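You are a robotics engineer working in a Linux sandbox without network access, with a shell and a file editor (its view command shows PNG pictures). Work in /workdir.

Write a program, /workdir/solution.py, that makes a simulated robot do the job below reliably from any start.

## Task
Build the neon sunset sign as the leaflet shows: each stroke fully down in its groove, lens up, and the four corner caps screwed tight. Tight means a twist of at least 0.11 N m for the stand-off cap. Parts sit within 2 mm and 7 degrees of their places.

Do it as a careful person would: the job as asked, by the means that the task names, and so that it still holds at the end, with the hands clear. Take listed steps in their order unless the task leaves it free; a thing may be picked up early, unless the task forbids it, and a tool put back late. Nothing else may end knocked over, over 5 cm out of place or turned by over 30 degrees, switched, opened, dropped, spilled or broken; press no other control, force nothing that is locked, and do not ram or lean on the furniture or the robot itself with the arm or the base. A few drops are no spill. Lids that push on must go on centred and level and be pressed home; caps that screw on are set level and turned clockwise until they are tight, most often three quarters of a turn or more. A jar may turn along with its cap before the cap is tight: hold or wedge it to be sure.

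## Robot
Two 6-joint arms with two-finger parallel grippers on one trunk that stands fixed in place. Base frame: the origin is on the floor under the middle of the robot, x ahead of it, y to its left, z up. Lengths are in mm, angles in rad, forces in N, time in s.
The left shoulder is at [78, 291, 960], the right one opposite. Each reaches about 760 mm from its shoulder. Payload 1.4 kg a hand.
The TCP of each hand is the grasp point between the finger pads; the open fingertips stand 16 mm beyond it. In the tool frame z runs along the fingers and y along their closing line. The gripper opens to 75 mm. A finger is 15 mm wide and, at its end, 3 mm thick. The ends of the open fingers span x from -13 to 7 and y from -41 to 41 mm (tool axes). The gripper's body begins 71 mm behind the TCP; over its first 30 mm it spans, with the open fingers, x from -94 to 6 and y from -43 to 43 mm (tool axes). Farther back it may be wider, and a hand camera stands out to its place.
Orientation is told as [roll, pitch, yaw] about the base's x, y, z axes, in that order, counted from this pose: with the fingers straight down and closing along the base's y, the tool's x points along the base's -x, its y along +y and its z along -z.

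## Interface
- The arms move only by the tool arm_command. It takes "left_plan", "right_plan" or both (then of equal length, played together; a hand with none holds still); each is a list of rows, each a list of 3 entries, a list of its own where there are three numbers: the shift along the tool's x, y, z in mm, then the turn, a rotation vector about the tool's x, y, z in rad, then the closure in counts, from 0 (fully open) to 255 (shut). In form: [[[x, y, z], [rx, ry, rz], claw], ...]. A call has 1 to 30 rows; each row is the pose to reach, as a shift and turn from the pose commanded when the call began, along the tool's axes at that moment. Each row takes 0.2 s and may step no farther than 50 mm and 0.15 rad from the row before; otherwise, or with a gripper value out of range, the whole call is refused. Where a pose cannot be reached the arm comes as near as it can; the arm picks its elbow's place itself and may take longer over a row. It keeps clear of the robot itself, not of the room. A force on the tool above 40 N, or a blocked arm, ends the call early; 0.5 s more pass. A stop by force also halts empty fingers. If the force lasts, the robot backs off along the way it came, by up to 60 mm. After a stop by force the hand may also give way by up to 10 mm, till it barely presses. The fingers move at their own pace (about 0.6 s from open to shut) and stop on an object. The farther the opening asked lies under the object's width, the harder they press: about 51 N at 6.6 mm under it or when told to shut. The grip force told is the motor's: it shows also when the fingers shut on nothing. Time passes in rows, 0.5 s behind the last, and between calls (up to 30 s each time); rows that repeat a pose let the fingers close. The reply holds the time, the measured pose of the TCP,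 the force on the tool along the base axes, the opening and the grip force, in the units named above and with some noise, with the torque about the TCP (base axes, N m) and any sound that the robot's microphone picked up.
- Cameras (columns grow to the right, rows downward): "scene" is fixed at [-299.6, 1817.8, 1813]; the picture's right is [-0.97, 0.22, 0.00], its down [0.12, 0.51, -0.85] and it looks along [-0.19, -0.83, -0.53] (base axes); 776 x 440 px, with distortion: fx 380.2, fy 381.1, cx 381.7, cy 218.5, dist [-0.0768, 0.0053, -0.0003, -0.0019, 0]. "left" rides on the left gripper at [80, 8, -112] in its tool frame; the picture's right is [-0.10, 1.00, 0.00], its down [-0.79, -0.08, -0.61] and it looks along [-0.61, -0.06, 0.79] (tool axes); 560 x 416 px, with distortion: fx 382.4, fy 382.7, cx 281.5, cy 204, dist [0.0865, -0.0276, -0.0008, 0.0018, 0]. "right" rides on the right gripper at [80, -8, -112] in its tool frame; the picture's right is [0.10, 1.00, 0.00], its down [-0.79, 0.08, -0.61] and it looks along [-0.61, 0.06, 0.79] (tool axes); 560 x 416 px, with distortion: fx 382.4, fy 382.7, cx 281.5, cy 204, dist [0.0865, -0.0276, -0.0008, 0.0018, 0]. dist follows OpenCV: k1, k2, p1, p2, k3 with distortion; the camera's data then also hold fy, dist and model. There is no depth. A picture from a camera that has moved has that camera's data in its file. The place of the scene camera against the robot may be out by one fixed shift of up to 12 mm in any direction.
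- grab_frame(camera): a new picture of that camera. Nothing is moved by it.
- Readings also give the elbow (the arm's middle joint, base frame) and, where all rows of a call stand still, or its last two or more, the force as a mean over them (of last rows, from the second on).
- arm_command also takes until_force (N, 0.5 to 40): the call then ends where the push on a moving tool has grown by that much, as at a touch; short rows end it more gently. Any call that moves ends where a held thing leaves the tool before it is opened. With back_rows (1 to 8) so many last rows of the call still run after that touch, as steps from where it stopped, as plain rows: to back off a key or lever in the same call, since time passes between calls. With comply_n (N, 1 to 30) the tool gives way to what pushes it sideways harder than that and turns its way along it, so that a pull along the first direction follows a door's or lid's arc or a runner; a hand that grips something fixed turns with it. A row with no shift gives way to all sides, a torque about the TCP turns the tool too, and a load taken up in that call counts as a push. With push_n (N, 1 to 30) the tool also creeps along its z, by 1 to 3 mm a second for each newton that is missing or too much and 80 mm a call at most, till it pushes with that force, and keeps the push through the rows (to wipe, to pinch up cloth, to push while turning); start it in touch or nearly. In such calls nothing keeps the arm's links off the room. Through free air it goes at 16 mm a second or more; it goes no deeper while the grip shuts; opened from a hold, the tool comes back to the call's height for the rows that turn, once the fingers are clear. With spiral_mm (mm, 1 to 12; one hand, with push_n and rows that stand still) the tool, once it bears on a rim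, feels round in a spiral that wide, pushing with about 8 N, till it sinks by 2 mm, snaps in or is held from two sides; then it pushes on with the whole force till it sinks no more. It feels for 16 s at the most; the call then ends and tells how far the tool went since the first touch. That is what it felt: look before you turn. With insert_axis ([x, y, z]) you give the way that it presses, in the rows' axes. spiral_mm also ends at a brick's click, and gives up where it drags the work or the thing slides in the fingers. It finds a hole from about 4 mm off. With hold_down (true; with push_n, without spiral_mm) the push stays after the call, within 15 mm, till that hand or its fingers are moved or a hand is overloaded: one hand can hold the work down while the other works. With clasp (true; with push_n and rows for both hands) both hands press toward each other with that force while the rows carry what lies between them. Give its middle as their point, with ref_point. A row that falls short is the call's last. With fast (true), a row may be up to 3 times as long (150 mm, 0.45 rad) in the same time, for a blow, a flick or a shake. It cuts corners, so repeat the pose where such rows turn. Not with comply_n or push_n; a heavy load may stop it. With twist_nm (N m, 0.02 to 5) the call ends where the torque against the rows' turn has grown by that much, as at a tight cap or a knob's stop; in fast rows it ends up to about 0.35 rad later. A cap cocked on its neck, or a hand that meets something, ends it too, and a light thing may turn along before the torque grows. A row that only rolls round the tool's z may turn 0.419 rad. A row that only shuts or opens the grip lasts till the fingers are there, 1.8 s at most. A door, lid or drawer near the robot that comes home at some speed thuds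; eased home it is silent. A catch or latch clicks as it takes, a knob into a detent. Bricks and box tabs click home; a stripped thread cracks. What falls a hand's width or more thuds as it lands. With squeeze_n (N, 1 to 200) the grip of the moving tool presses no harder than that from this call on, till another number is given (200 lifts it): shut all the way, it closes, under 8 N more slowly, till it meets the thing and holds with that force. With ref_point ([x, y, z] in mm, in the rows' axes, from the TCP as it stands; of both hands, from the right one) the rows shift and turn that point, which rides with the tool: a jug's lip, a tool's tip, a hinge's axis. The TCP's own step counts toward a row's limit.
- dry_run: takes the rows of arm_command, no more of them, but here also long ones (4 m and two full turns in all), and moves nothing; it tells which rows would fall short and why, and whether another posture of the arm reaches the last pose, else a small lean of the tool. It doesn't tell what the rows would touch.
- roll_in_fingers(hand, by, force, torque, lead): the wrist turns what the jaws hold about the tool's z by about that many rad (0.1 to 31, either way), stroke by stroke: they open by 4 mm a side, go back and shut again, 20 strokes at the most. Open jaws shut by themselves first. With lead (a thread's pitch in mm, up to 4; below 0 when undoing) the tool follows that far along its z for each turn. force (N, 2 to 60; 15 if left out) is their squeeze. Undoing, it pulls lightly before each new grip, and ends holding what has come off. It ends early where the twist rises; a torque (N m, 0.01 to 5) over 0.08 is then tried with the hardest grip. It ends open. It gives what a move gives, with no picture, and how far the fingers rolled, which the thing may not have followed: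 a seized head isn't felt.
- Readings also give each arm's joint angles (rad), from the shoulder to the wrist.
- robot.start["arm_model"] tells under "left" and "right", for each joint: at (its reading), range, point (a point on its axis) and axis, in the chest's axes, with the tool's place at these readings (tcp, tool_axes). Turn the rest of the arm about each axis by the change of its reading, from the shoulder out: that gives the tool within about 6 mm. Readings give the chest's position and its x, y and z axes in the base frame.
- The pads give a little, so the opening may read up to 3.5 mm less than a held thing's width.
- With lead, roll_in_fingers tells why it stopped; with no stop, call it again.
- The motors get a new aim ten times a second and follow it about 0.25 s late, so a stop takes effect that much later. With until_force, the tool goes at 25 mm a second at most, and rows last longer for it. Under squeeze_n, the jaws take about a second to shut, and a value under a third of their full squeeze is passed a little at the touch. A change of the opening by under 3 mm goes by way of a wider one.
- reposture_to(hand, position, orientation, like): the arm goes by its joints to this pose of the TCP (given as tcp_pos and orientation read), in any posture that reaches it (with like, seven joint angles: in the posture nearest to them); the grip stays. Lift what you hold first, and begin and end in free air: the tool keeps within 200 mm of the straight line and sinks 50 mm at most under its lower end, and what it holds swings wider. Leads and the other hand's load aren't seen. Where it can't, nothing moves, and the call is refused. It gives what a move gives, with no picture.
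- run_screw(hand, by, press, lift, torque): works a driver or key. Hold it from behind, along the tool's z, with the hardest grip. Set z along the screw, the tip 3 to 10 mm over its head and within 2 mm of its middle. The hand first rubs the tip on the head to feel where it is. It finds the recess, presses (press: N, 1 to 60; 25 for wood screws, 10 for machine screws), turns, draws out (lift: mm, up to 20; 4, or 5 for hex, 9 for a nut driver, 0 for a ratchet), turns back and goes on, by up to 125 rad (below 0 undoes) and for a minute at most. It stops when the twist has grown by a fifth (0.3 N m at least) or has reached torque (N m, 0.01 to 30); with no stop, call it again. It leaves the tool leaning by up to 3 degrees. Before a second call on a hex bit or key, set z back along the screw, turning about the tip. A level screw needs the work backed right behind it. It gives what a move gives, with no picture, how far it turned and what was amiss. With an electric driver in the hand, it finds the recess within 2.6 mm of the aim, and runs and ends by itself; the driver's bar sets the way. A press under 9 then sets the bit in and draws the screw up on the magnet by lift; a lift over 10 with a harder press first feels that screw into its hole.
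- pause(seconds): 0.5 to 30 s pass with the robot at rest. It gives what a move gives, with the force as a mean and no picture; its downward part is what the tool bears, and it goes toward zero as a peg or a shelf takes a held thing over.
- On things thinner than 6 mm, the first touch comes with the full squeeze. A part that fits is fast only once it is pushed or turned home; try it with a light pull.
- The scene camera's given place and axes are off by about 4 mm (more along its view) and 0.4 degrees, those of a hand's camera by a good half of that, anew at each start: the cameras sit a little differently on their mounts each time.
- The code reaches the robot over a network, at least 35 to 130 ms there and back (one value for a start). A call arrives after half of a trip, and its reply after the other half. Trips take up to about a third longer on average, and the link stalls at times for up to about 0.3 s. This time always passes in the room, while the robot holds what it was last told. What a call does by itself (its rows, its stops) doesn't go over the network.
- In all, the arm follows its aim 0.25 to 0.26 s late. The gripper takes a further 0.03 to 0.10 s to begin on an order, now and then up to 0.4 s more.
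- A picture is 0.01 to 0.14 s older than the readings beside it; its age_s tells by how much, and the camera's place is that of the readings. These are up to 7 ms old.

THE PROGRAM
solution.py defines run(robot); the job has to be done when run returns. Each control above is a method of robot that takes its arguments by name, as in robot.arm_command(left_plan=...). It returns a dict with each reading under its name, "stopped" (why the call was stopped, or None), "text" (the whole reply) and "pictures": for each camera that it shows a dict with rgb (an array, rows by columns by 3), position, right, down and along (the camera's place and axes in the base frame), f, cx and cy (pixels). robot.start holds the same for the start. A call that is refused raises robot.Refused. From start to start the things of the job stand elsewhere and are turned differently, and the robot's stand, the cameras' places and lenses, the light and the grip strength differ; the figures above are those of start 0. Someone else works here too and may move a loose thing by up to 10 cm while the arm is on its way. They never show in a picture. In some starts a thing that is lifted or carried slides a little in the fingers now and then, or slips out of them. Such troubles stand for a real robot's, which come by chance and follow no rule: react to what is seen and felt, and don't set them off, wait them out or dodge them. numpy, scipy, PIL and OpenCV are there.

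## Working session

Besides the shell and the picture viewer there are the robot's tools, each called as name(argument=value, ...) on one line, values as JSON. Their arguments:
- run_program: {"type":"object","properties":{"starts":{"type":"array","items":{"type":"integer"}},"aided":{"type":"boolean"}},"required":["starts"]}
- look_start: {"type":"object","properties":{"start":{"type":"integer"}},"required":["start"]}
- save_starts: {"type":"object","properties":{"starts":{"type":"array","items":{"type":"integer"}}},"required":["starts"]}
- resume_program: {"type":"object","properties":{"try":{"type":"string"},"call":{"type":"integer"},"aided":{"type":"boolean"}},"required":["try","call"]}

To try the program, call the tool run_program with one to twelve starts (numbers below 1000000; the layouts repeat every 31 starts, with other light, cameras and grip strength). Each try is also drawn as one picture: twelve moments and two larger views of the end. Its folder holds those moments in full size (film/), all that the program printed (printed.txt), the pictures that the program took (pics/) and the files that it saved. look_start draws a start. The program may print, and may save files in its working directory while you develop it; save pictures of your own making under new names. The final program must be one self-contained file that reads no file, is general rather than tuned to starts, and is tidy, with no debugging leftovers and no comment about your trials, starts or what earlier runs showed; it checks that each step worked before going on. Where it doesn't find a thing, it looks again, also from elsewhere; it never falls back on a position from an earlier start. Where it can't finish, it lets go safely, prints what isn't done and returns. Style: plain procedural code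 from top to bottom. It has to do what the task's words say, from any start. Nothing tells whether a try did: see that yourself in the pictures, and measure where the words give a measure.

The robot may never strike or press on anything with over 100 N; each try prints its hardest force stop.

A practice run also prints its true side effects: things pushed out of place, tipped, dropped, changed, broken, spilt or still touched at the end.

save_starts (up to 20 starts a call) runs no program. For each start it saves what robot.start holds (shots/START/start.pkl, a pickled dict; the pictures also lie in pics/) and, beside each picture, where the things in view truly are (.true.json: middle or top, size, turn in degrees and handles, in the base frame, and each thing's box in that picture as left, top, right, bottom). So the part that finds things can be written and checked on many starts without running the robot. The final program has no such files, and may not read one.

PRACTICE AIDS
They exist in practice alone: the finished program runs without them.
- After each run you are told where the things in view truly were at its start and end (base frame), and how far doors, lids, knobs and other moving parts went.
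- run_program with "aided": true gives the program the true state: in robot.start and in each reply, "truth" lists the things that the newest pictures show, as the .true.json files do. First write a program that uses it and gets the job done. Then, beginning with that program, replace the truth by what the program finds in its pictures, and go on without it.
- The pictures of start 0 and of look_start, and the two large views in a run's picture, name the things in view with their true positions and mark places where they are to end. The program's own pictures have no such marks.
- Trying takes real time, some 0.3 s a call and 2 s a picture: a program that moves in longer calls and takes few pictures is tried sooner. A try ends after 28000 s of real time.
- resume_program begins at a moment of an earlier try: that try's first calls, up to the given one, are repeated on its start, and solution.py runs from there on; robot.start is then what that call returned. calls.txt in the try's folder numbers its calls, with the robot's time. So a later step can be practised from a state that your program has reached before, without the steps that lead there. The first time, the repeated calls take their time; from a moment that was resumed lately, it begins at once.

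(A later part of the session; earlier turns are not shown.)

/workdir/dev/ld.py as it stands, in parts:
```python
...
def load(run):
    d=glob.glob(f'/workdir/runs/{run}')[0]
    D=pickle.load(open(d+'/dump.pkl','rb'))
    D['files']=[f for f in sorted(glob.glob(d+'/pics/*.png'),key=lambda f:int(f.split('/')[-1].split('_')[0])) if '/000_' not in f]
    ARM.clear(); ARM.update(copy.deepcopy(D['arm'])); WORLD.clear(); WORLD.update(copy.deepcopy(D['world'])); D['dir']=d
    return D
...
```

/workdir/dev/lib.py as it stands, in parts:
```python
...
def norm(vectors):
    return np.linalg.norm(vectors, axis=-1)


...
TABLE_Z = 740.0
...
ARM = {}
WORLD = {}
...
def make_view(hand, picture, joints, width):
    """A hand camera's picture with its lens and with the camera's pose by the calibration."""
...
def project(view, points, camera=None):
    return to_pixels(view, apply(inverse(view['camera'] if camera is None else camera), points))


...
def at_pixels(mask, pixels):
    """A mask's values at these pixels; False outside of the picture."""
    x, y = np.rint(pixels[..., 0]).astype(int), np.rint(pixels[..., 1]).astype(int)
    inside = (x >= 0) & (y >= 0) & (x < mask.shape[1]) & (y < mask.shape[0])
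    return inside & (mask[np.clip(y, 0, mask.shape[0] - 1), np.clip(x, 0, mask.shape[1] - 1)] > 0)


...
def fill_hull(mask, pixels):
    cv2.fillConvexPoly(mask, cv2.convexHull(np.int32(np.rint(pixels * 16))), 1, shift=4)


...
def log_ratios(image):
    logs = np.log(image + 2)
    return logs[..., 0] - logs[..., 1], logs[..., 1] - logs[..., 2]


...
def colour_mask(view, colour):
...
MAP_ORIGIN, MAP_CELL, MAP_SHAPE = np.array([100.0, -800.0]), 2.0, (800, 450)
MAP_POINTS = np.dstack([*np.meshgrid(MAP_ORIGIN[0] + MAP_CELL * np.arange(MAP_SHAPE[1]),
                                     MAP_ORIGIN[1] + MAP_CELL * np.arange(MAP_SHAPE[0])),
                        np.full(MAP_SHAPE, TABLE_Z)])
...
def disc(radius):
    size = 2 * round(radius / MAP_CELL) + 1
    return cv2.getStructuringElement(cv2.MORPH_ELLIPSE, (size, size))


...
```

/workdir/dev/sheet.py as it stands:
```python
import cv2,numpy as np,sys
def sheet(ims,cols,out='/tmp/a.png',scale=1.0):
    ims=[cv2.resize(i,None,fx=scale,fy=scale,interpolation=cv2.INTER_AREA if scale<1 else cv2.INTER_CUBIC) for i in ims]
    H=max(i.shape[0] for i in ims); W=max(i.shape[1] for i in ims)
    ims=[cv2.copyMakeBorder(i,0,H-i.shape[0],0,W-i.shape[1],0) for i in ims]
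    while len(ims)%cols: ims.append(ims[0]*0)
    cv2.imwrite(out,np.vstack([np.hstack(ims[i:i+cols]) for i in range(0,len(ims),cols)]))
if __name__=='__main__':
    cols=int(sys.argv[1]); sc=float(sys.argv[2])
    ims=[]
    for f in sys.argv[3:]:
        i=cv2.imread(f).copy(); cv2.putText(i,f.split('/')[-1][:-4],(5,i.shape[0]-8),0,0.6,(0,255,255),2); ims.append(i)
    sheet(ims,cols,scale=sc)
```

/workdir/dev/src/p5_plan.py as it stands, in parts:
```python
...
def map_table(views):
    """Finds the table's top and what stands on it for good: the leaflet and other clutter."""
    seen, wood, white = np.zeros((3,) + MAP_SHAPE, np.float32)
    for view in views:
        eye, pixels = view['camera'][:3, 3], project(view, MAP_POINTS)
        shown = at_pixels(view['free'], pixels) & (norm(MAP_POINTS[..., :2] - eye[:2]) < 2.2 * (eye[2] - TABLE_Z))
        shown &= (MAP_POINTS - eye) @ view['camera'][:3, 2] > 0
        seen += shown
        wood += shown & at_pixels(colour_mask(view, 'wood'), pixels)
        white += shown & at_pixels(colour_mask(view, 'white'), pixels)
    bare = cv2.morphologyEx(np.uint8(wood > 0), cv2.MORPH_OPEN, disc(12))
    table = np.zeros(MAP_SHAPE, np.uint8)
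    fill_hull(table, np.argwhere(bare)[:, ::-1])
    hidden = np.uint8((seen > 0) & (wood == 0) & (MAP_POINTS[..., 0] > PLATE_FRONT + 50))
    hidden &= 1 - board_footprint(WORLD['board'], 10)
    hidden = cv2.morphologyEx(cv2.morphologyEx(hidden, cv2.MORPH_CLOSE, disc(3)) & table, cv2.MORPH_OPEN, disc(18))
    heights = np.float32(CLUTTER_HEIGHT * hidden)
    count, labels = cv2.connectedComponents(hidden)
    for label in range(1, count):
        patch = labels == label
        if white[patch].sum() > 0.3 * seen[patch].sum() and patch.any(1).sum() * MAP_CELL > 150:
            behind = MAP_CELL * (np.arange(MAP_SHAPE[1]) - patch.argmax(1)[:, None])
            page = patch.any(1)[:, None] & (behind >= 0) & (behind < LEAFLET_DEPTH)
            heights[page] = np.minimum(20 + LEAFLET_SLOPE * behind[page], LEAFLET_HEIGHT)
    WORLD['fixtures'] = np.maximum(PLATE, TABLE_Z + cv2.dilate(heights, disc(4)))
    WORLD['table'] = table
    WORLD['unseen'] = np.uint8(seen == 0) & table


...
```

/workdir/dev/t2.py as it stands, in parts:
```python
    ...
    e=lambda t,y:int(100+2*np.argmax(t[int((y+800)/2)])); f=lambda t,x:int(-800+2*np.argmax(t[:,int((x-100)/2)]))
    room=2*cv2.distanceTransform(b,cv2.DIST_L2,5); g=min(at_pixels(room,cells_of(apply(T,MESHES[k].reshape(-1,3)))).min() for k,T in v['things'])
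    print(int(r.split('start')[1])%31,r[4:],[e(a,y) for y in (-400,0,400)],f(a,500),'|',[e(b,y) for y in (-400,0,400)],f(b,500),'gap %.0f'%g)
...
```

View /tmp/a.png

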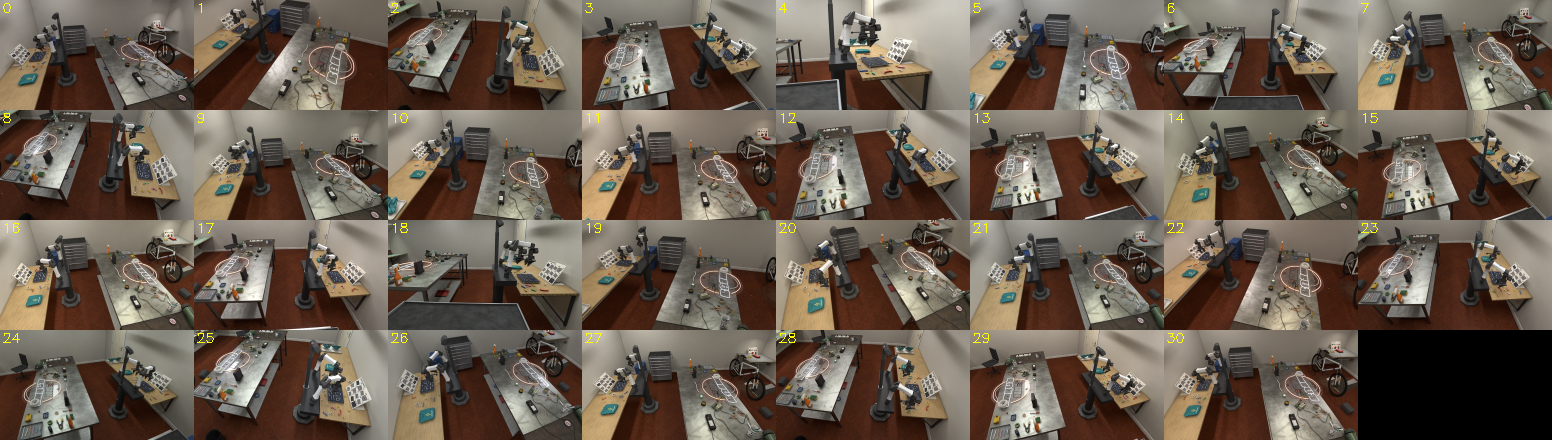

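```bash
cd /workdir/dev; sed -i "s/for k,T in v\['things'\])/for k,T in v['things']) if v['things'] else -1/" t2.py; python3 t2.py | awk '{printf "%s   %s", $0, (NR%2?"":"\n")}'
```

```text
0 start0 [230, 236, 242] -476 | [230, 236, 242] -474 gap 1   1 start1 [210, 224, 242] -440 | [212, 226, 242] -438 gap -1   
2 start2 [166, 170, 174] -482 | [166, 170, 180] -478 gap -1   2 start33 [168, 174, 182] -480 | [170, 176, 182] -478 gap 1   
3 start3 [228, 232, 234] -522 | [230, 232, 234] -520 gap -1   4 start4 [202, 192, 182] -512 | [202, 192, 182] -512 gap 1   
5 start5 [192, 198, 202] -532 | [192, 198, 202] -532 gap 1   5 start36 [180, 192, 206] -534 | [186, 196, 206] -534 gap 1   
6 start6 [214, 222, 230] -578 | [216, 224, 230] -576 gap 1   7 start7 [232, 236, 242] -528 | [232, 238, 242] -526 gap 1   
8 start8 [284, 282, 282] -626 | [288, 286, 284] -624 gap 1   9 start9 [198, 190, 194] -434 | [200, 192, 194] -434 gap -1   
10 start10 [236, 234, 232] -472 | [236, 234, 232] -470 gap -1   11 start11 [272, 266, 268] -424 | [272, 270, 270] -422 gap 1   
11 start42 [276, 272, 272] -428 | [278, 278, 278] -422 gap 1   12 start12 [342, 334, 326] -516 | [344, 336, 328] -514 gap 1   
12 start43 [348, 338, 332] -518 | [350, 342, 336] -514 gap 1   12 start74 [238, 222, 276] -518 | [350, 342, 334] -516 gap 1   
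13 start13 [198, 184, 172] -560 | [198, 184, 172] -558 gap -1   13 start44 [200, 188, 176] -562 | [202, 190, 178] -562 gap 1   
14 start14 [100, 136, 126] -370 | [100, 138, 126] -364 gap -1   14 start45 [100, 134, 126] -368 | [100, 138, 128] -364 gap 1   
15 start15 [270, 280, 292] -488 | [270, 282, 292] -486 gap 1   15 start46 [274, 282, 294] -490 | [276, 288, 300] -488 gap 1   
16 start16 [282, 276, 272] -564 | [284, 278, 274] -562 gap -1   16 start47 [288, 280, 272] -564 | [292, 286, 280] -564 gap 1   
17 start17 [242, 238, 234] -518 | [242, 238, 234] -516 gap 1   18 start18 [192, 186, 188] -524 | [196, 192, 188] -520 gap -1   
18 start49 [190, 188, 188] -524 | [196, 192, 190] -522 gap 1   19 start19 [272, 272, 272] -470 | [274, 274, 272] -468 gap 1   
19 start50 [276, 274, 276] -472 | [278, 278, 280] -470 gap 1   20 start20 [278, 278, 278] -522 | [278, 280, 280] -518 gap -1   
21 start21 [244, 238, 234] -424 | [248, 242, 236] -422 gap -1   22 start22 [204, 188, 176] -468 | [204, 188, 176] -466 gap -1   
23 start23 [186, 178, 168] -558 | [186, 178, 168] -558 gap 1   24 start24 [218, 226, 236] -586 | [218, 228, 236] -584 gap -1   
25 start25 [206, 196, 184] -418 | [224, 198, 186] -418 gap -1   26 start26 [276, 292, 310] -442 | [280, 296, 312] -438 gap -1   
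26 start57 [278, 292, 308] -444 | [282, 298, 316] -440 gap 1   27 start27 [258, 238, 218] -452 | [260, 238, 218] -450 gap -1   
28 start28 [288, 284, 278] -420 | [288, 284, 282] -418 gap 1   28 start59 [294, 286, 280] -426 | [296, 292, 290] -420 gap 1   
29 start29 [216, 226, 234] -580 | [218, 226, 236] -580 gap -1   30 start30 [224, 216, 210] -418 | [226, 218, 210] -414 gap -1   
```

View /tmp/a.png

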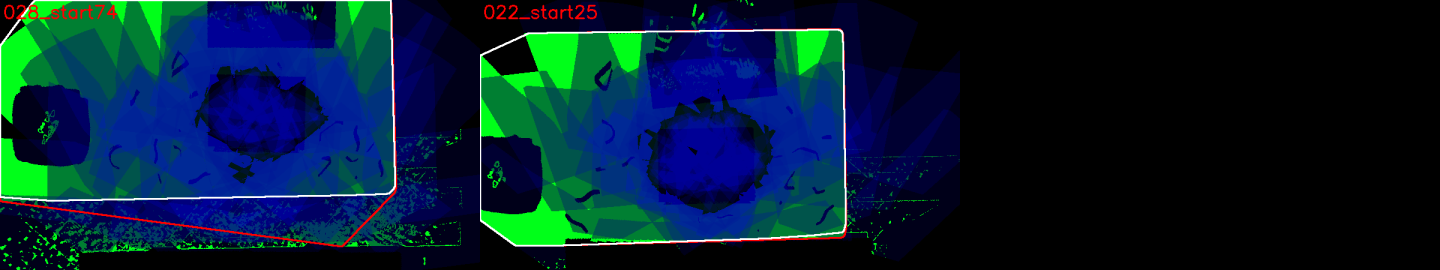

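```bash
cd /workdir/dev; cat > t2.py <<'E'
from ld import *
for run in ['028_start74','028_start43','028_start57','028_start50','028_start33','028_start44','025_start47','025_start59','025_start46','025_start49','025_start42','025_start36']:
    D=load(run); st=D['views'][33]['state']; T=WORLD['table']; F=WORLD['fixtures']; ARM.update(copy.deepcopy(st['arm']))
    V={**pickle.load(open('/tmp/votes0.pkl','rb')),**pickle.load(open('/tmp/votes1.pkl','rb'))}
    v=next(v for k,v in V.items() if k.endswith(run[3:]))
    bare = cv2.morphologyEx(np.uint8(v['wood'] > 0.5*v['seen']), cv2.MORPH_OPEN, disc(12)); n,lab,stats,_=cv2.connectedComponentsWithStats(bare)
    t=np.zeros(MAP_SHAPE,np.uint8); fill_hull(t,np.argwhere(lab==1+stats[1:,4].argmax())[:,::-1])
    on=cv2.erode(np.uint8(v['wood']>=v['seen'])&t,disc(10))>0; off=(cv2.dilate(t,disc(14))==0)&(MAP_POINTS[...,0]<400)
    A={0:[],1:[]}
    for i in range(33):
        w=D['views'][i]; pic=dict(w['picture']); pic['rgb']=cv2.imread(D['files'][i])[...,::-1]; view=make_view(w['hand'],pic,w['joints'],w['width'])
        eye, pixels = view['camera'][:3, 3], project(view, MAP_POINTS[::3,::3])
        shown = at_pixels(view['free'], pixels) & (norm(MAP_POINTS[::3,::3, :2] - eye[:2]) < 2.2 * (eye[2] - TABLE_Z))&((MAP_POINTS[::3,::3] - eye) @ view['camera'][:3, 2] > 0)
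        shown&=at_pixels(colour_mask(view,'wood'),pixels)
        for k,m in ((1,on),(0,off)):
            p=np.rint(pixels[shown&m[::3,::3]]).astype(int); c=view['smooth'][p[:,1].clip(0,415),p[:,0].clip(0,559)]; wd=ARM[view['hand']]['wood']
            A[k].append(np.c_[log_ratios(c)[0]-log_ratios(wd)[0],c[:,1]/wd[1]])
    o=[run[4:]]
    for k in (1,0):
        a=np.vstack(A[k]); o+=[len(a),np.percentile(a[:,0],[5,50,99]).round(2),np.percentile(a[:,1],[1,50,95]).round(2)]
    print(*o)
E
python3 t2.py
```

```text
start74 45431 [-0.04 -0.01  0.02] [0.88 1.08 1.22] 2778 [0.33 0.41 0.45] [0.2  0.31 0.36]
start43 45371 [-0.01  0.    0.03] [0.89 1.1  1.3 ] 1377 [0.13 0.41 0.46] [0.21 0.31 0.43]
start57 43221 [-0.02 -0.    0.02] [0.86 1.1  1.35] 1465 [0.24 0.41 0.45] [0.21 0.33 0.42]
start50 43025 [-0.01  0.    0.03] [0.78 1.06 1.33] 1472 [0.34 0.42 0.46] [0.22 0.32 0.4 ]
start33 42416 [-0.02 -0.    0.03] [0.84 1.11 1.25] 148 [0.28 0.41 0.46] [0.19 0.32 0.4 ]
start44 50830 [-0.01  0.    0.04] [0.77 1.05 1.18] 206 [-0.03  0.37  0.45] [0.2  0.28 0.47]
start47 46930 [-0.01  0.    0.03] [0.81 1.09 1.26] 1101 [0.19 0.41 0.45] [0.2  0.33 0.4 ]
start59 39650 [-0.02  0.    0.04] [0.83 1.13 1.37] 1358 [0.19 0.41 0.46] [0.21 0.35 0.45]
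start46 43806 [-0.02  0.    0.03] [0.78 1.05 1.27] 1331 [0.2  0.41 0.45] [0.21 0.33 0.38]
start49 51145 [-0.03 -0.01  0.02] [0.82 1.07 1.22] 365 [-0.02  0.39  0.45] [0.21 0.32 0.45]
start42 41969 [-0.01  0.    0.03] [0.86 1.11 1.24] 827 [0.22 0.41 0.46] [0.21 0.31 0.36]
start36 51256 [-0.03 -0.    0.03] [0.86 1.15 1.4 ] 260 [0.02 0.4  0.46] [0.2  0.32 0.47]
```

```bash
cd /workdir/dev; python3 - <<'E'
p='src/p5_plan.py'; s=open(p).read()
s=s.replace("""        wood += shown & at_pixels(colour_mask(view, 'wood'), pixels)
""","""        # The floor comes near the wood in colour, but is redder.
        redness = log_ratios(view['smooth'])[0] - log_ratios(ARM[view['hand']]['wood'])[0]
        wood += shown & at_pixels(colour_mask(view, 'wood') & (redness < 0.2), pixels)
""")
s=s.replace("""    bare = cv2.morphologyEx(np.uint8(wood > 0), cv2.MORPH_OPEN, disc(12))
    table = np.zeros(MAP_SHAPE, np.uint8)
    fill_hull(table, np.argwhere(bare)[:, ::-1])
""","""    _, labels = cv2.connectedComponents(cv2.morphologyEx(np.uint8(wood > seen / 2), cv2.MORPH_OPEN, disc(12)))
    areas, table = np.bincount(labels.ravel()), np.zeros(MAP_SHAPE, np.uint8)
    fill_hull(table, np.argwhere((labels > 0) & (areas[labels] > 0.1 * areas[1:].max(initial=0)))[:, ::-1])
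""")
open(p,'w').write(s)
E
./mk.sh; python3 - <<'E'
from ld import *
for run in ['028_start74','028_start43','028_start50','025_start47','028_start44']:
    D=load(run); F=WORLD['fixtures'].copy(); T=WORLD['table'].copy()
    n=next(i for i,v in enumerate(D['views']) if v['state']['world'].get('things'))
    st=D['views'][n]['state']; ARM.update(copy.deepcopy(st['arm'])); WORLD.update(copy.deepcopy(st['world']))
    views=[make_view(v['hand'],dict(v['picture'],rgb=cv2.imread(D['files'][i])[...,::-1]),v['joints'],v['width']) for i,v in enumerate(D['views'][:n])]
    map_table(views); t=WORLD['table']
    print(run,[int(100+2*np.argmax(t[int((y+800)/2)])) for y in (-400,0,400)],T.sum(),t.sum(),(F>740).sum(),(WORLD['fixtures']>740).sum(),(F>800).sum(),(WORLD['fixtures']>800).sum())
E
tail -4 ../solution.py | cut -c1-100; cp -r src src_v9
```

```text
028_start74 [350, 342, 336] 242830 213495 59904 41745 23000 22986
028_start43 [352, 344, 336] 215637 213046 41830 41627 22818 22665
028_start50 [282, 280, 280] 224357 221844 47693 47537 27836 27787
025_start47 [294, 288, 282] 241818 238908 49782 49546 28234 28095
028_start44 [204, 192, 180] 240364 238870 47868 48099 28365 28361
            print('The robot refused a move:', refusal)
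    undone = [f'{kind} (step {groove + 1})' for groove, (kind, *_) in enumerate(GROOVES) if groove n
    undone += [f'cap {stud + 1}' for stud in range(len(STUDS)) if stud not in WORLD['tight']]
    print('Not done: ' + ', '.join(undone) if undone else 'The sign is built.')
```

run_program(starts=[43,57,42,44,33,31,32,34,35,37,38,40], aided=true)

```text
start 43: the program ran to its end; ended at 2549 s after 1564 calls; force stops 0; side effects: none; picture: runs/029_start43/film.png
truly, at the start (base frame, mm): grooved backboard middle [590.0, -66.0, 760.0], turned -92.0 degrees; neon sun middle [471.0, 408.0, 748.0], turned -9.0 degrees; neon ray middle [395.0, 261.0, 748.0], turned 15.0 degrees; neon ray middle [485.0, -440.0, 748.0], turned 142.0 degrees; neon hull middle [545.0, -308.0, 748.0], turned 126.0 degrees; neon mainsail middle [773.0, 195.0, 748.0], turned 35.0 degrees; neon jib middle [419.0, -289.0, 748.0], turned 81.0 degrees; long neon wave middle [392.0, 130.0, 748.0], turned 111.0 degrees; long neon wave middle [514.0, -396.0, 748.0], turned 0.0 degrees; long neon wave middle [486.0, 271.0, 748.0], turned -6.0 degrees; short neon wave middle [416.0, -473.0, 748.0], turned -177.0 degrees; short neon wave middle [661.0, 337.0, 748.0], turned 144.0 degrees; neon gull middle [443.0, -377.0, 748.0], turned -100.0 degrees; neon gull middle [486.0, 196.0, 748.0], turned 41.0 degrees; stand-off cap middle [382.0, -385.0, 747.0], turned 117.0 degrees; stand-off cap middle [617.0, -378.0, 747.0], turned -3.0 degrees
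truly, at the end (base frame, mm): grooved backboard middle [473.0, 54.0, 760.0], turned -95.0 degrees; neon sun middle [478.0, 120.0, 774.0], turned -95.0 degrees; neon ray middle [531.0, 116.0, 774.0], turned 176.0 degrees; neon ray middle [513.0, 74.0, 774.0], turned -41.0 degrees; neon hull middle [440.0, -36.0, 774.0], turned -95.0 degrees; neon mainsail middle [818.0, 207.0, 748.0], turned 58.0 degrees; neon jib middle [505.0, -8.0, 774.0], turned -95.0 degrees; neon gull middle [557.0, 39.0, 774.0], turned -104.0 degrees; neon gull middle [570.0, 158.0, 774.0], turned -87.0 degrees; stand-off cap middle [562.0, -107.0, 778.0], turned -37.0 degrees; stand-off cap middle [589.0, 198.0, 778.0], turned 150.0 degrees; folded teal t-shirt middle [572.0, 597.0, 771.0], turned -89.0 degrees; folded teal t-shirt middle [564.0, 589.0, 750.0], turned -91.0 degrees
Not done: mainsail (step 8)

start 57: the program ran to its end; ended at 7222 s after 3795 calls; force stops 0; side effects: none; picture: runs/029_start57/film.png
truly, at the start (base frame, mm): grooved backboard middle [529.0, 55.0, 760.0], turned -89.0 degrees; neon sun middle [773.0, 262.0, 748.0], turned -26.0 degrees; neon ray middle [591.0, 272.0, 748.0], turned 6.0 degrees; neon ray middle [323.0, -293.0, 748.0], turned 40.0 degrees; neon ray middle [685.0, 130.0, 748.0], turned 127.0 degrees; neon hull middle [666.0, -193.0, 748.0], turned -97.0 degrees; neon mainsail middle [680.0, 455.0, 748.0], turned 11.0 degrees; neon jib middle [591.0, -262.0, 748.0], turned 70.0 degrees; long neon wave middle [408.0, 425.0, 748.0], turned -100.0 degrees; long neon wave middle [351.0, -216.0, 748.0], turned 93.0 degrees; long neon wave middle [584.0, 479.0, 748.0], turned 81.0 degrees; short neon wave middle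 [563.0, -202.0, 748.0], turned 167.0 degrees; short neon wave middle [318.0, 355.0, 748.0], turned 105.0 degrees; neon gull middle [437.0, -215.0, 748.0], turned -7.0 degrees; neon gull middle [361.0, -59.0, 748.0], turned -81.0 degrees; stand-off cap middle [480.0, 370.0, 747.0], turned -76.0 degrees
truly, at the end (base frame, mm): grooved backboard middle [411.0, 13.0, 760.0], turned -89.0 degrees; neon sun middle [751.0, 270.0, 748.0], turned -49.0 degrees; neon ray middle [447.0, 122.0, 774.0], turned -143.0 degrees; neon ray middle [410.0, 147.0, 774.0], turned 73.0 degrees; neon ray middle [462.0, 80.0, 774.0], turned -179.0 degrees; neon ray middle [685.0, 130.0, 748.0], turned 127.0 degrees; neon hull middle [388.0, -80.0, 774.0], turned -89.0 degrees; neon mainsail middle [456.0, -107.0, 774.0], turned -89.0 degrees; neon jib middle [528.0, 246.0, 747.0], turned 115.0 degrees; long neon wave middle [345.0, 112.0, 774.0], turned 91.0 degrees; long neon wave middle [347.0, 12.0, 774.0], turned -89.0 degrees; long neon wave middle [348.0, -88.0, 774.0], turned 91.0 degrees; short neon wave middle [312.0, 62.0, 774.0], turned -89.0 degrees; short neon wave middle [314.0, -38.0, 774.0], turned 91.0 degrees; neon gull middle [496.0, 127.0, 774.0], turned -81.0 degrees; stand-off cap middle [511.0, 168.0, 778.0], turned -3.0 degrees
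Not done: sun (step 1), ray (step 6), jib (step 9)

start 42: the program ran to its end; ended at 2250 s after 1289 calls; force stops 0; side effects: none; picture: runs/029_start42/film.png
truly, at the start (base frame, mm): grooved backboard middle [601.0, 8.0, 760.0], turned 87.0 degrees; neon sun middle [524.0, 511.0, 748.0], turned -171.0 degrees; neon ray middle [359.0, 365.0, 748.0], turned 146.0 degrees; neon ray middle [413.0, 164.0, 748.0], turned -174.0 degrees; neon ray middle [367.0, -38.0, 748.0], turned -49.0 degrees; neon ray middle [375.0, -281.0, 748.0], turned 12.0 degrees; neon hull middle [521.0, -291.0, 748.0], turned -24.0 degrees; neon mainsail middle [625.0, 364.0, 748.0], turned -177.0 degrees; neon jib middle [377.0, -208.0, 748.0], turned 8.0 degrees; long neon wave middle [357.0, 519.0, 748.0], turned 161.0 degrees; long neon wave middle [628.0, -230.0, 748.0], turned 86.0 degrees; long neon wave middle [432.0, 421.0, 748.0], turned 163.0 degrees; short neon wave middle [472.0, -211.0, 748.0], turned 2.0 degrees; short neon wave middle [567.0, 416.0, 748.0], turned 95.0 degrees; neon gull middle [371.0, -133.0, 748.0], turned 168.0 degrees; neon gull middle [426.0, 252.0, 748.0], turned -57.0 degrees
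truly, at the end (base frame, mm): grooved backboard middle [441.0, 43.0, 760.0], turned 87.0 degrees; neon sun middle [437.0, -24.0, 774.0], turned 88.0 degrees; neon ray middle [401.0, 21.0, 774.0], turned 141.0 degrees; neon ray middle [385.0, -21.0, 774.0], turned 177.0 degrees; neon ray middle [439.0, 45.0, 774.0], turned -75.0 degrees; neon ray middle [431.0, -92.0, 774.0], turned 69.0 degrees; neon ray middle [396.0, -64.0, 774.0], turned 33.0 degrees; neon hull middle [471.0, 134.0, 774.0], turned 87.0 degrees; neon mainsail middle [405.0, 165.0, 774.0], turned 87.0 degrees; neon jib middle [407.0, 103.0, 774.0], turned 87.0 degrees; long neon wave middle [499.0, -61.0, 774.0], turned -93.0 degrees; long neon wave middle [510.0, 139.0, 774.0], turned 87.0 degrees; long neon wave middle [504.0, 38.0, 774.0], turned 87.0 degrees; short neon wave middle [541.0, 86.0, 774.0], turned 87.0 degrees; short neon wave middle [535.0, -14.0, 774.0], turned 88.0 degrees; neon gull middle [355.0, 55.0, 774.0], turned 76.0 degrees
The sign is built.

start 44: the program ran to its end; ended at 1960 s after 1093 calls; force stops 0; side effects: none; picture: runs/029_start44/film.png
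truly, at the start (base frame, mm): grooved backboard middle [404.0, -128.0, 760.0], turned -86.0 degrees; neon sun middle [489.0, 142.0, 748.0], turned -172.0 degrees; neon ray middle [275.0, 204.0, 748.0], turned 14.0 degrees; neon ray middle [607.0, 79.0, 748.0], turned -125.0 degrees; neon ray middle [235.0, -431.0, 748.0], turned 46.0 degrees; neon ray middle [398.0, -427.0, 748.0], turned 47.0 degrees; neon ray middle [599.0, -259.0, 748.0], turned -73.0 degrees; neon hull middle [723.0, -414.0, 748.0], turned -160.0 degrees; neon mainsail middle [582.0, 229.0, 748.0], turned -95.0 degrees; neon jib middle [353.0, -357.0, 748.0], turned -3.0 degrees; long neon wave middle [297.0, 335.0, 748.0], turned 109.0 degrees; long neon wave middle [297.0, -485.0, 748.0], turned -69.0 degrees; long neon wave middle [476.0, 255.0, 748.0], turned -75.0 degrees; short neon wave middle [592.0, -484.0, 748.0], turned -26.0 degrees; short neon wave middle [290.0, 99.0, 748.0], turned -89.0 degrees; neon gull middle [613.0, -363.0, 748.0], turned 69.0 degrees
truly, at the end (base frame, mm): grooved backboard middle [402.0, -124.0, 760.0], turned -87.0 degrees; neon ray middle [438.0, -99.0, 774.0], turned -33.0 degrees; neon ray middle [435.0, -14.0, 774.0], turned 38.0 degrees; neon ray middle [450.0, -55.0, 774.0], turned 3.0 degrees; neon hull middle [382.0, -218.0, 774.0], turned -87.0 degrees; neon mainsail middle [451.0, -242.0, 774.0], turned -87.0 degrees; neon jib middle [442.0, -181.0, 774.0], turned -87.0 degrees; long neon wave middle [343.0, -228.0, 774.0], turned 93.0 degrees; short neon wave middle [302.0, -80.0, 774.0], turned -87.0 degrees; neon gull middle [484.0, -8.0, 774.0], turned -79.0 degrees; neon gull middle [488.0, -128.0, 774.0], turned -98.0 degrees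; stand-off cap middle [497.0, 34.0, 778.0], turned 54.0 degrees; stand-off cap middle [307.0, -282.0, 778.0], turned 120.0 degrees; stand-off cap middle [512.0, -272.0, 778.0], turned -4.0 degrees; folded teal t-shirt middle [422.0, 547.0, 771.0], turned -89.0 degrees; folded teal t-shirt middle [414.0, 539.0, 750.0], turned -91.0 degrees
The sign is built.

start 33: the program ran to its end; ended at 2208 s after 1259 calls; force stops 10, the hardest at 40 N; side effects: none; picture: runs/029_start33/film.png
truly, at the start (base frame, mm): grooved backboard middle [480.0, -7.0, 760.0], turned -92.0 degrees; neon sun middle [314.0, 185.0, 748.0], turned -86.0 degrees; neon ray middle [435.0, 376.0, 748.0], turned 179.0 degrees; neon ray middle [539.0, -297.0, 748.0], turned 102.0 degrees; neon ray middle [353.0, -337.0, 748.0], turned 99.0 degrees; neon ray middle [686.0, -319.0, 748.0], turned -156.0 degrees; neon hull middle [558.0, -360.0, 748.0], turned 4.0 degrees; neon mainsail middle [581.0, 398.0, 748.0], turned -48.0 degrees; neon jib middle [276.0, -67.0, 748.0], turned -13.0 degrees; long neon wave middle [606.0, 289.0, 748.0], turned -169.0 degrees; long neon wave middle [446.0, -320.0, 748.0], turned 166.0 degrees; long neon wave middle [335.0, 424.0, 748.0], turned -41.0 degrees; short neon wave middle [361.0, -408.0, 748.0], turned 26.0 degrees; short neon wave middle [246.0, 405.0, 748.0], turned 94.0 degrees; neon gull middle [308.0, -278.0, 748.0], turned 22.0 degrees; neon gull middle [577.0, 216.0, 748.0], turned -58.0 degrees
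truly, at the end (base frame, mm): 
The sign is built.

start 31: the program ran to its end; ended at 2065 s after 1201 calls; force stops 0; side effects: none; picture: runs/029_start31/film.png
truly, at the start (base frame, mm): grooved backboard middle [498.0, -26.0, 760.0], turned -95.0 degrees; neon sun middle [485.0, 318.0, 748.0], turned 123.0 degrees; neon ray middle [432.0, 231.0, 748.0], turned -164.0 degrees; neon ray middle [346.0, 328.0, 748.0], turned -123.0 degrees; neon ray middle [341.0, -314.0, 748.0], turned 141.0 degrees; neon ray middle [396.0, -432.0, 748.0], turned 116.0 degrees; neon ray middle [322.0, -129.0, 748.0], turned -109.0 degrees; neon hull middle [475.0, -391.0, 748.0], turned -165.0 degrees; neon mainsail middle [698.0, 337.0, 748.0], turned 20.0 degrees; neon jib middle [431.0, -315.0, 748.0], turned -90.0 degrees; long neon wave middle [331.0, 227.0, 748.0], turned 41.0 degrees; long neon wave middle [654.0, -364.0, 748.0], turned 99.0 degrees; long neon wave middle [428.0, 419.0, 748.0], turned 50.0 degrees; short neon wave middle [620.0, 262.0, 748.0], turned 97.0 degrees; neon gull middle [574.0, -411.0, 748.0], turned 160.0 degrees; neon gull middle [317.0, 46.0, 748.0], turned 12.0 degrees
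truly, at the end (base frame, mm): grooved backboard middle [408.0, -19.0, 760.0], turned -90.0 degrees; neon sun middle [408.0, 47.0, 774.0], turned -90.0 degrees; neon ray middle [409.0, 115.0, 774.0], turned 73.0 degrees; neon ray middle [460.0, 47.0, 774.0], turned -180.0 degrees; neon ray middle [446.0, 90.0, 774.0], turned 36.0 degrees; neon hull middle [383.0, -112.0, 774.0], turned -90.0 degrees; neon mainsail middle [452.0, -139.0, 774.0], turned -90.0 degrees; long neon wave middle [344.0, -19.0, 774.0], turned 90.0 degrees; long neon wave middle [345.0, -120.0, 774.0], turned -89.0 degrees; long neon wave middle [344.0, 81.0, 774.0], turned -89.0 degrees; short neon wave middle [310.0, 31.0, 774.0], turned 91.0 degrees; short neon wave middle [310.0, -69.0, 774.0], turned 90.0 degrees; neon gull middle [495.0, 94.0, 774.0], turned -81.0 degrees; stand-off cap middle [306.0, -172.0, 778.0], turned 160.0 degrees; stand-off cap middle [510.0, 135.0, 778.0], turned -101.0 degrees; stand-off cap middle [512.0, -171.0, 778.0], turned -111.0 degrees
The sign is built.

start 32: the program ran to its end; ended at 2207 s after 1253 calls; force stops 5, the hardest at 40 N; side effects: none; picture: runs/029_start32/film.png
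truly, at the start (base frame, mm): grooved backboard middle [481.0, 70.0, 760.0], turned -90.0 degrees; neon sun middle [645.0, 194.0, 748.0], turned 91.0 degrees; neon ray middle [603.0, 408.0, 748.0], turned 77.0 degrees; neon ray middle [517.0, 304.0, 748.0], turned 47.0 degrees; neon ray middle [562.0, -309.0, 748.0], turned 49.0 degrees; neon ray middle [604.0, -334.0, 748.0], turned -75.0 degrees; neon hull middle [603.0, -185.0, 748.0], turned 86.0 degrees; neon mainsail middle [746.0, 395.0, 748.0], turned -76.0 degrees; neon jib middle [433.0, -254.0, 748.0], turned 80.0 degrees; long neon wave middle [340.0, 332.0, 748.0], turned -147.0 degrees; long neon wave middle [304.0, -406.0, 748.0], turned -173.0 degrees; long neon wave middle [376.0, 500.0, 748.0], turned 168.0 degrees; short neon wave middle [283.0, -164.0, 748.0], turned -78.0 degrees; short neon wave middle [315.0, 224.0, 748.0], turned 43.0 degrees; neon gull middle [499.0, 469.0, 748.0], turned 170.0 degrees; stand-off cap middle [304.0, 135.0, 747.0], turned -3.0 degrees
truly, at the end (base frame, mm): grooved backboard middle [394.0, 96.0, 760.0], turned -95.0 degrees; neon sun middle [400.0, 161.0, 774.0], turned -94.0 degrees; neon ray middle [442.0, 200.0, 774.0], turned -149.0 degrees; neon ray middle [452.0, 156.0, 774.0], turned -5.0 degrees; neon ray middle [435.0, 115.0, 774.0], turned 138.0 degrees; neon ray middle [396.0, 92.0, 774.0], turned 103.0 degrees; neon hull middle [360.0, 5.0, 774.0], turned -95.0 degrees; neon mainsail middle [425.0, -29.0, 774.0], turned -95.0 degrees; neon jib middle [426.0, 33.0, 774.0], turned -95.0 degrees; long neon wave middle [340.0, 201.0, 774.0], turned 85.0 degrees; neon gull middle [479.0, 80.0, 774.0], turned -105.0 degrees; neon gull middle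 [492.0, 198.0, 774.0], turned -87.0 degrees; stand-off cap middle [482.0, -67.0, 778.0], turned -12.0 degrees; folded teal t-shirt middle [472.0, 697.0, 771.0], turned -89.0 degrees; folded teal t-shirt middle [464.0, 689.0, 750.0], turned -91.0 degrees
The sign is built.

start 34: the program ran to its end; ended at 2199 s after 1198 calls; force stops 0; side effects: none; picture: runs/029_start34/film.png
truly, at the start (base frame, mm): grooved backboard middle [480.0, -60.0, 760.0], turned -90.0 degrees; neon sun middle [536.0, 348.0, 748.0], turned -64.0 degrees; neon ray middle [416.0, 265.0, 748.0], turned -117.0 degrees; neon ray middle [437.0, 215.0, 748.0], turned -128.0 degrees; neon ray middle [621.0, -264.0, 748.0], turned -121.0 degrees; neon ray middle [437.0, -445.0, 748.0], turned 25.0 degrees; neon hull middle [686.0, -393.0, 748.0], turned 57.0 degrees; neon mainsail middle [593.0, 229.0, 748.0], turned 13.0 degrees; neon jib middle [575.0, -380.0, 748.0], turned -105.0 degrees; long neon wave middle [336.0, 269.0, 748.0], turned -149.0 degrees; long neon wave middle [422.0, -314.0, 748.0], turned -2.0 degrees; long neon wave middle [295.0, 181.0, 748.0], turned -108.0 degrees; short neon wave middle [430.0, -269.0, 748.0], turned 179.0 degrees; short neon wave middle [681.0, 265.0, 748.0], turned -171.0 degrees; neon gull middle [345.0, -446.0, 748.0], turned -128.0 degrees; neon gull middle [658.0, 103.0, 748.0], turned -57.0 degrees
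truly, at the end (base frame, mm): grooved backboard middle [419.0, -51.0, 760.0], turned -85.0 degrees; neon sun middle [413.0, 14.0, 774.0], turned -84.0 degrees; neon ray middle [465.0, 19.0, 774.0], turned -175.0 degrees; neon ray middle [447.0, 60.0, 774.0], turned -139.0 degrees; neon ray middle [410.0, 83.0, 774.0], turned -103.0 degrees; neon ray middle [455.0, -24.0, 774.0], turned -31.0 degrees; neon hull middle [403.0, -146.0, 774.0], turned -85.0 degrees; neon mainsail middle [473.0, -168.0, 774.0], turned -85.0 degrees; neon jib middle [462.0, -106.0, 774.0], turned -85.0 degrees; long neon wave middle [355.0, -57.0, 774.0], turned -85.0 degrees; long neon wave middle [346.0, 43.0, 774.0], turned 95.0 degrees; long neon wave middle [364.0, -157.0, 774.0], turned 95.0 degrees; short neon wave middle [317.0, -10.0, 774.0], turned -85.0 degrees; short neon wave middle [326.0, -110.0, 774.0], turned 95.0 degrees; neon gull middle [496.0, 68.0, 774.0], turned -77.0 degrees; neon gull middle [505.0, -52.0, 774.0], turned -95.0 degrees
The sign is built.

start 35: the program ran to its end; ended at 1903 s after 1070 calls; force stops 0; side effects: none; picture: runs/029_start35/film.png
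truly, at the start (base frame, mm): grooved backboard middle [418.0, -94.0, 760.0], turned -86.0 degrees; neon sun middle [446.0, 398.0, 748.0], turned -13.0 degrees; neon ray middle [264.0, 267.0, 748.0], turned 170.0 degrees; neon ray middle [624.0, 275.0, 748.0], turned -178.0 degrees; neon ray middle [258.0, -431.0, 748.0], turned 168.0 degrees; neon ray middle [617.0, -290.0, 748.0], turned 28.0 degrees; neon hull middle [450.0, -456.0, 748.0], turned -162.0 degrees; neon mainsail middle [662.0, 373.0, 748.0], turned -41.0 degrees; neon jib middle [639.0, -349.0, 748.0], turned 88.0 degrees; long neon wave middle [348.0, 186.0, 748.0], turned -172.0 degrees; long neon wave middle [238.0, -359.0, 748.0], turned -13.0 degrees; long neon wave middle [601.0, 160.0, 748.0], turned -62.0 degrees; short neon wave middle [309.0, -456.0, 748.0], turned -82.0 degrees; short neon wave middle [273.0, 415.0, 748.0], turned 69.0 degrees; neon gull middle [588.0, -444.0, 748.0], turned 95.0 degrees; neon gull middle [595.0, -173.0, 748.0], turned -32.0 degrees
truly, at the end (base frame, mm): grooved backboard middle [421.0, -83.0, 760.0], turned -88.0 degrees; neon sun middle [419.0, -17.0, 774.0], turned -89.0 degrees; neon ray middle [457.0, 27.0, 774.0], turned -142.0 degrees; neon ray middle [459.0, -58.0, 774.0], turned 145.0 degrees; neon ray middle [472.0, -16.0, 774.0], turned 1.0 degrees; neon hull middle [399.0, -176.0, 774.0], turned -88.0 degrees; neon mainsail middle [467.0, -202.0, 774.0], turned -88.0 degrees; long neon wave middle [354.0, 15.0, 774.0], turned 92.0 degrees; long neon wave middle [357.0, -85.0, 774.0], turned 92.0 degrees; long neon wave middle [360.0, -184.0, 774.0], turned -88.0 degrees; short neon wave middle [325.0, -136.0, 774.0], turned -88.0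 degrees; neon gull middle [506.0, 32.0, 774.0], turned -79.0 degrees; neon gull middle [507.0, -89.0, 774.0], turned -99.0 degrees; stand-off cap middle [520.0, 73.0, 778.0], turned -109.0 degrees; stand-off cap middle [528.0, -233.0, 778.0], turned 142.0 degrees; stand-off cap middle [322.0, -238.0, 778.0], turned -12.0 degrees
The sign is built.

start 37: the program ran to its end; ended at 2003 s after 1076 calls; force stops 0; side effects: none; picture: runs/029_start37/film.png
truly, at the start (base frame, mm): grooved backboard middle [524.0, -106.0, 760.0], turned -88.0 degrees; neon sun middle [374.0, 198.0, 748.0], turned -103.0 degrees; neon ray middle [525.0, 314.0, 748.0], turned 89.0 degrees; neon ray middle [305.0, 34.0, 748.0], turned -105.0 degrees; neon ray middle [628.0, -341.0, 748.0], turned -178.0 degrees; neon ray middle [300.0, -396.0, 748.0], turned -90.0 degrees; neon ray middle [742.0, -322.0, 748.0], turned 14.0 degrees; neon hull middle [741.0, -452.0, 748.0], turned 152.0 degrees; neon mainsail middle [627.0, 240.0, 748.0], turned 62.0 degrees; neon jib middle [383.0, -337.0, 748.0], turned 140.0 degrees; long neon wave middle [344.0, -30.0, 748.0], turned 94.0 degrees; long neon wave middle [560.0, -495.0, 748.0], turned -134.0 degrees; long neon wave middle [352.0, 313.0, 748.0], turned 12.0 degrees; short neon wave middle [357.0, -461.0, 748.0], turned 79.0 degrees; short neon wave middle [526.0, 234.0, 748.0], turned -140.0 degrees; neon gull middle [452.0, -344.0, 748.0], turned 90.0 degrees
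truly, at the end (base frame, mm): grooved backboard middle [428.0, -91.0, 760.0], turned -82.0 degrees; neon sun middle [418.0, -26.0, 774.0], turned -81.0 degrees; neon ray middle [411.0, 43.0, 774.0], turned 81.0 degrees; neon ray middle [451.0, 22.0, 774.0], turned -136.0 degrees; neon ray middle [470.0, -18.0, 774.0], turned -172.0 degrees; neon ray middle [462.0, -62.0, 774.0], turned -28.0 degrees; neon ray middle [430.0, -93.0, 774.0], turned 116.0 degrees; neon hull middle [416.0, -187.0, 774.0], turned -82.0 degrees; neon mainsail middle [487.0, -204.0, 774.0], turned -82.0 degrees; neon jib middle [473.0, -144.0, 774.0], turned -82.0 degrees; long neon wave middle [350.0, -1.0, 774.0], turned 98.0 degrees; long neon wave middle [560.0, -495.0, 748.0], turned -134.0 degrees; long neon wave middle [364.0, -100.0, 774.0], turned -82.0 degrees; short neon wave middle [324.0, -55.0, 774.0], turned -82.0 degrees; neon gull middle [498.0, 32.0, 774.0], turned -73.0 degrees; stand-off cap middle [508.0, 75.0, 778.0], turned -55.0 degrees
Not done: long wave (step 12)

start 38: the program ran to its end; ended at 1895 s after 1080 calls; force stops 0; side effects: none; picture: runs/029_start38/film.png
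truly, at the start (base frame, mm): grooved backboard middle [480.0, -60.0, 760.0], turned -90.0 degrees; neon sun middle [529.0, 299.0, 748.0], turned 60.0 degrees; neon ray middle [395.0, 384.0, 748.0], turned -79.0 degrees; neon ray middle [622.0, 218.0, 748.0], turned -153.0 degrees; neon ray middle [285.0, -90.0, 748.0], turned -23.0 degrees; neon ray middle [370.0, -468.0, 748.0], turned -12.0 degrees; neon ray middle [374.0, -379.0, 748.0], turned 5.0 degrees; neon hull middle [733.0, -421.0, 748.0], turned 19.0 degrees; neon mainsail middle [692.0, 307.0, 748.0], turned -27.0 degrees; neon jib middle [462.0, -289.0, 748.0], turned -1.0 degrees; long neon wave middle [409.0, 187.0, 748.0], turned 11.0 degrees; long neon wave middle [345.0, -318.0, 748.0], turned 119.0 degrees; long neon wave middle [461.0, 369.0, 748.0], turned 92.0 degrees; short neon wave middle [292.0, -427.0, 748.0], turned -36.0 degrees; short neon wave middle [462.0, 253.0, 748.0], turned -87.0 degrees; neon gull middle [703.0, -333.0, 748.0], turned 1.0 degrees
truly, at the end (base frame, mm): grooved backboard middle [410.0, -57.0, 760.0], turned -88.0 degrees; neon sun middle [408.0, 8.0, 774.0], turned -89.0 degrees; neon ray middle [408.0, 77.0, 774.0], turned 74.0 degrees; neon ray middle [445.0, 52.0, 774.0], turned 38.0 degrees; neon ray middle [459.0, 10.0, 774.0], turned 2.0 degrees; neon ray middle [448.0, -33.0, 774.0], turned -34.0 degrees; neon hull middle [388.0, -151.0, 774.0], turned -88.0 degrees; neon mainsail middle [457.0, -176.0, 774.0], turned -88.0 degrees; neon jib middle [448.0, -115.0, 774.0], turned -88.0 degrees; long neon wave middle [346.0, -60.0, 774.0], turned -88.0 degrees; long neon wave middle [349.0, -160.0, 774.0], turned 92.0 degrees; long neon wave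 middle [342.0, 40.0, 774.0], turned 92.0 degrees; short neon wave middle [314.0, -110.0, 774.0], turned 92.0 degrees; short neon wave middle [310.0, -10.0, 774.0], turned -88.0 degrees; neon gull middle [495.0, -63.0, 774.0], turned -99.0 degrees; neon gull middle [493.0, 57.0, 774.0], turned -80.0 degrees
The sign is built.

start 40: the program ran to its end; ended at 2023 s after 1117 calls; force stops 0; side effects: none; picture: runs/029_start40/film.png
truly, at the start (base frame, mm): grooved backboard middle [473.0, 42.0, 760.0], turned -83.0 degrees; neon sun middle [425.0, 482.0, 748.0], turned 171.0 degrees; neon ray middle [449.0, 316.0, 748.0], turned 142.0 degrees; neon ray middle [561.0, 253.0, 748.0], turned -6.0 degrees; neon ray middle [249.0, -368.0, 748.0], turned -152.0 degrees; neon ray middle [415.0, -242.0, 748.0], turned 138.0 degrees; neon hull middle [499.0, -289.0, 748.0], turned 54.0 degrees; neon mainsail middle [513.0, 341.0, 748.0], turned 4.0 degrees; neon jib middle [361.0, -307.0, 748.0], turned -82.0 degrees; long neon wave middle [302.0, 311.0, 748.0], turned -127.0 degrees; long neon wave middle [633.0, -262.0, 748.0], turned -162.0 degrees; long neon wave middle [621.0, 395.0, 748.0], turned 99.0 degrees; short neon wave middle [282.0, -199.0, 748.0], turned 127.0 degrees; neon gull middle [383.0, -381.0, 748.0], turned -150.0 degrees; stand-off cap middle [396.0, 264.0, 747.0], turned -118.0 degrees; stand-off cap middle [295.0, 57.0, 747.0], turned 72.0 degrees
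truly, at the end (base frame, mm): grooved backboard middle [433.0, 41.0, 760.0], turned -96.0 degrees; neon sun middle [439.0, 107.0, 774.0], turned -96.0 degrees; neon ray middle [482.0, 145.0, 774.0], turned 31.0 degrees; neon ray middle [435.0, 39.0, 774.0], turned 102.0 degrees; neon ray middle [492.0, 102.0, 774.0], turned -5.0 degrees; neon ray middle [473.0, 60.0, 774.0], turned 138.0 degrees; neon hull middle [399.0, -49.0, 774.0], turned -96.0 degrees; neon mainsail middle [463.0, -83.0, 774.0], turned -96.0 degrees; neon jib middle [464.0, -21.0, 774.0], turned -96.0 degrees; long neon wave middle [369.0, 48.0, 774.0], turned -96.0 degrees; long neon wave middle [359.0, -52.0, 774.0], turned 84.0 degrees; neon gull middle [517.0, 25.0, 774.0], turned -106.0 degrees; neon gull middle [532.0, 143.0, 774.0], turned -87.0 degrees; stand-off cap middle [519.0, -122.0, 778.0], turned -160.0 degrees; stand-off cap middle [315.0, -100.0, 778.0], turned 94.0 degrees; folded teal t-shirt middle [422.0, 697.0, 771.0], turned -89.0 degrees
The sign is built.
```

```bash
cd /workdir/runs; echo == 43; grep -n "GROOVE\|RAKE\|FAILED\|PLAN.*mainsail\|PLAN jib\|SEARCH\|ARRANGE\|take_in" 029_start43/log.txt | cut -c1-190 | sed -n '/GROOVE 7/,/GROOVE 9/p' | head -30; echo == 37; grep "things" 029_start37/log.txt | cut -c1-900; grep -n "GROOVE\|FAILED\|SEARCH\|take_in" 029_start37/log.txt | sed -n '/GROOVE 11/,/GROOVE 12/p' | cut -c1-170 | head -30
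```

```text
== 43
445:[955 c578 v139] GROOVE 7 mainsail
446:[955 c578 v139] PLAN mainsail ('left', 11.6, [780.0, 214.0, 740.0], 'tilt', 50, 'skew', 3, [436.0, 376.0])
455:[979 c592 v141] PLAN mainsail ('left', 13.2, [778.0, 210.0, 740.0], 'tilt', 46, 'skew', 3, [436.0, 376.0])
457:[983 c595 v142]   take_in mainsail []
458:[983 c595 v142] SEARCH mainsail [777.96, 209.84, 739.81]
459:[988 c598 v143]   take_in mainsail []
460:[995 c601 v144]   take_in mainsail []
462:[1002 c606 v146]   take_in mainsail [('mainsail', [825.0, 224.0, 740.0], 0.66), ('fallen cap', [492.0, 170.0, 770.0], 0.37), ('fallen cap', [492.0, 170.0, 770.0], 0.37), ('fallen cap', [
463:[1002 c606 v146] PLAN mainsail None
465:[1006 c608 v147] ARRANGE [488.39, 63.72] -92.0 [488.39, 63.72] -92.0
466:[1006 c608 v147] FAILED 7
467:[1006 c608 v147] GROOVE 8 jib
469:[1009 c610 v148] ARRANGE [488.16, 63.7] -92.0 [488.16, 63.7] -92.0
470:[1009 c610 v148] PLAN jib ('right', 1.8, [460.0, -248.0, 740.0], 'tilt', 22, 'skew', 0, '')
492:[1050 c631 v153] GROOVE 9 long wave
== 37
[141 c85 v33] things [('cap', [266.0, -243.0], 0.79, 4), ('cap', [267.0, -197.0], 0.82, 5), ('cap', [277.0, -59.0], 0.8, 7), ('cap', [348.0, -181.0], 0.81, 7), ('gull', [435.0, -352.0], 0.79, 3), ('gull', [467.0, 145.0], 0.72, 5), ('hull', [722.0, -467.0], 0.82, 3), ('jib', [365.0, -342.0], 0.93, 3), ('long wave', [336.0, -34.0], 0.71, 9), ('long wave', [349.0, 309.0], 0.75, 4), ('long wave', [539.0, -505.0], 0.75, 5), ('mainsail', [620.0, 233.0], 0.87, 8), ('ray', [281.0, -400.0], 0.92, 4), ('ray', [297.0, 32.0], 0.92, 6), ('ray', [522.0, 305.0], 0.93, 5), ('ray', [610.0, -351.0], 0.93, 5), ('ray', [725.0, -336.0], 0.91, 3), ('short wave', [338.0, -467.0], 0.89, 4), ('short wave', [522.0, 228.0], 0.91, 5), ('sun', [367.0, 193.0], 0.92, 5)]
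409:[859 c483 v127] GROOVE 11 long wave
416:[876 c492 v129]   take_in long wave [('long wave', [550.0, -509.0, 740.0], 0.47)]
424:[890 c502 v131]   take_in long wave [('long wave', [544.0, -505.0, 740.0], 0.67)]
426:[895 c505 v132]   take_in long wave [('long wave', [552.0, -508.0, 740.0], 0.68)]
429:[904 c509 v133]   take_in long wave [('long wave', [545.0, -504.0, 740.0], 0.49)]
432:[913 c513 v134]   take_in long wave [('long wave', [552.0, -509.0, 740.0], 0.65)]
435:[922 c517 v135]   take_in long wave [('long wave', [545.0, -505.0, 740.0], 0.5)]
438:[931 c521 v136]   take_in long wave [('long wave', [552.0, -510.0, 740.0], 0.69)]
441:[940 c525 v137]   take_in long wave [('long wave', [546.0, -503.0, 740.0], 0.52)]
443:[948 c528 v138]   take_in long wave [('long wave', [551.0, -510.0, 740.0], 0.72)]
445:[956 c531 v139]   take_in long wave [('long wave', [546.0, -503.0, 740.0], 0.44)]
448:[965 c535 v140]   take_in long wave [('long wave', [552.0, -510.0, 740.0], 0.67)]
451:[974 c539 v141]   take_in long wave [('long wave', [546.0, -503.0, 740.0], 0.49)]
454:[984 c543 v142]   take_in long wave [('long wave', [553.0, -510.0, 740.0], 0.76)]
456:[991 c546 v143]   take_in long wave [('long wave', [546.0, -504.0, 740.0], 0.55)]
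458:[999 c549 v144]   take_in long wave [('long wave', [553.0, -510.0, 740.0], 0.76)]
461:[1008 c553 v145]   take_in long wave [('long wave', [547.0, -503.0, 740.0], 0.47)]
462:[1008 c553 v145] FAILED 11
463:[1008 c553 v145] GROOVE 12 short wave
```

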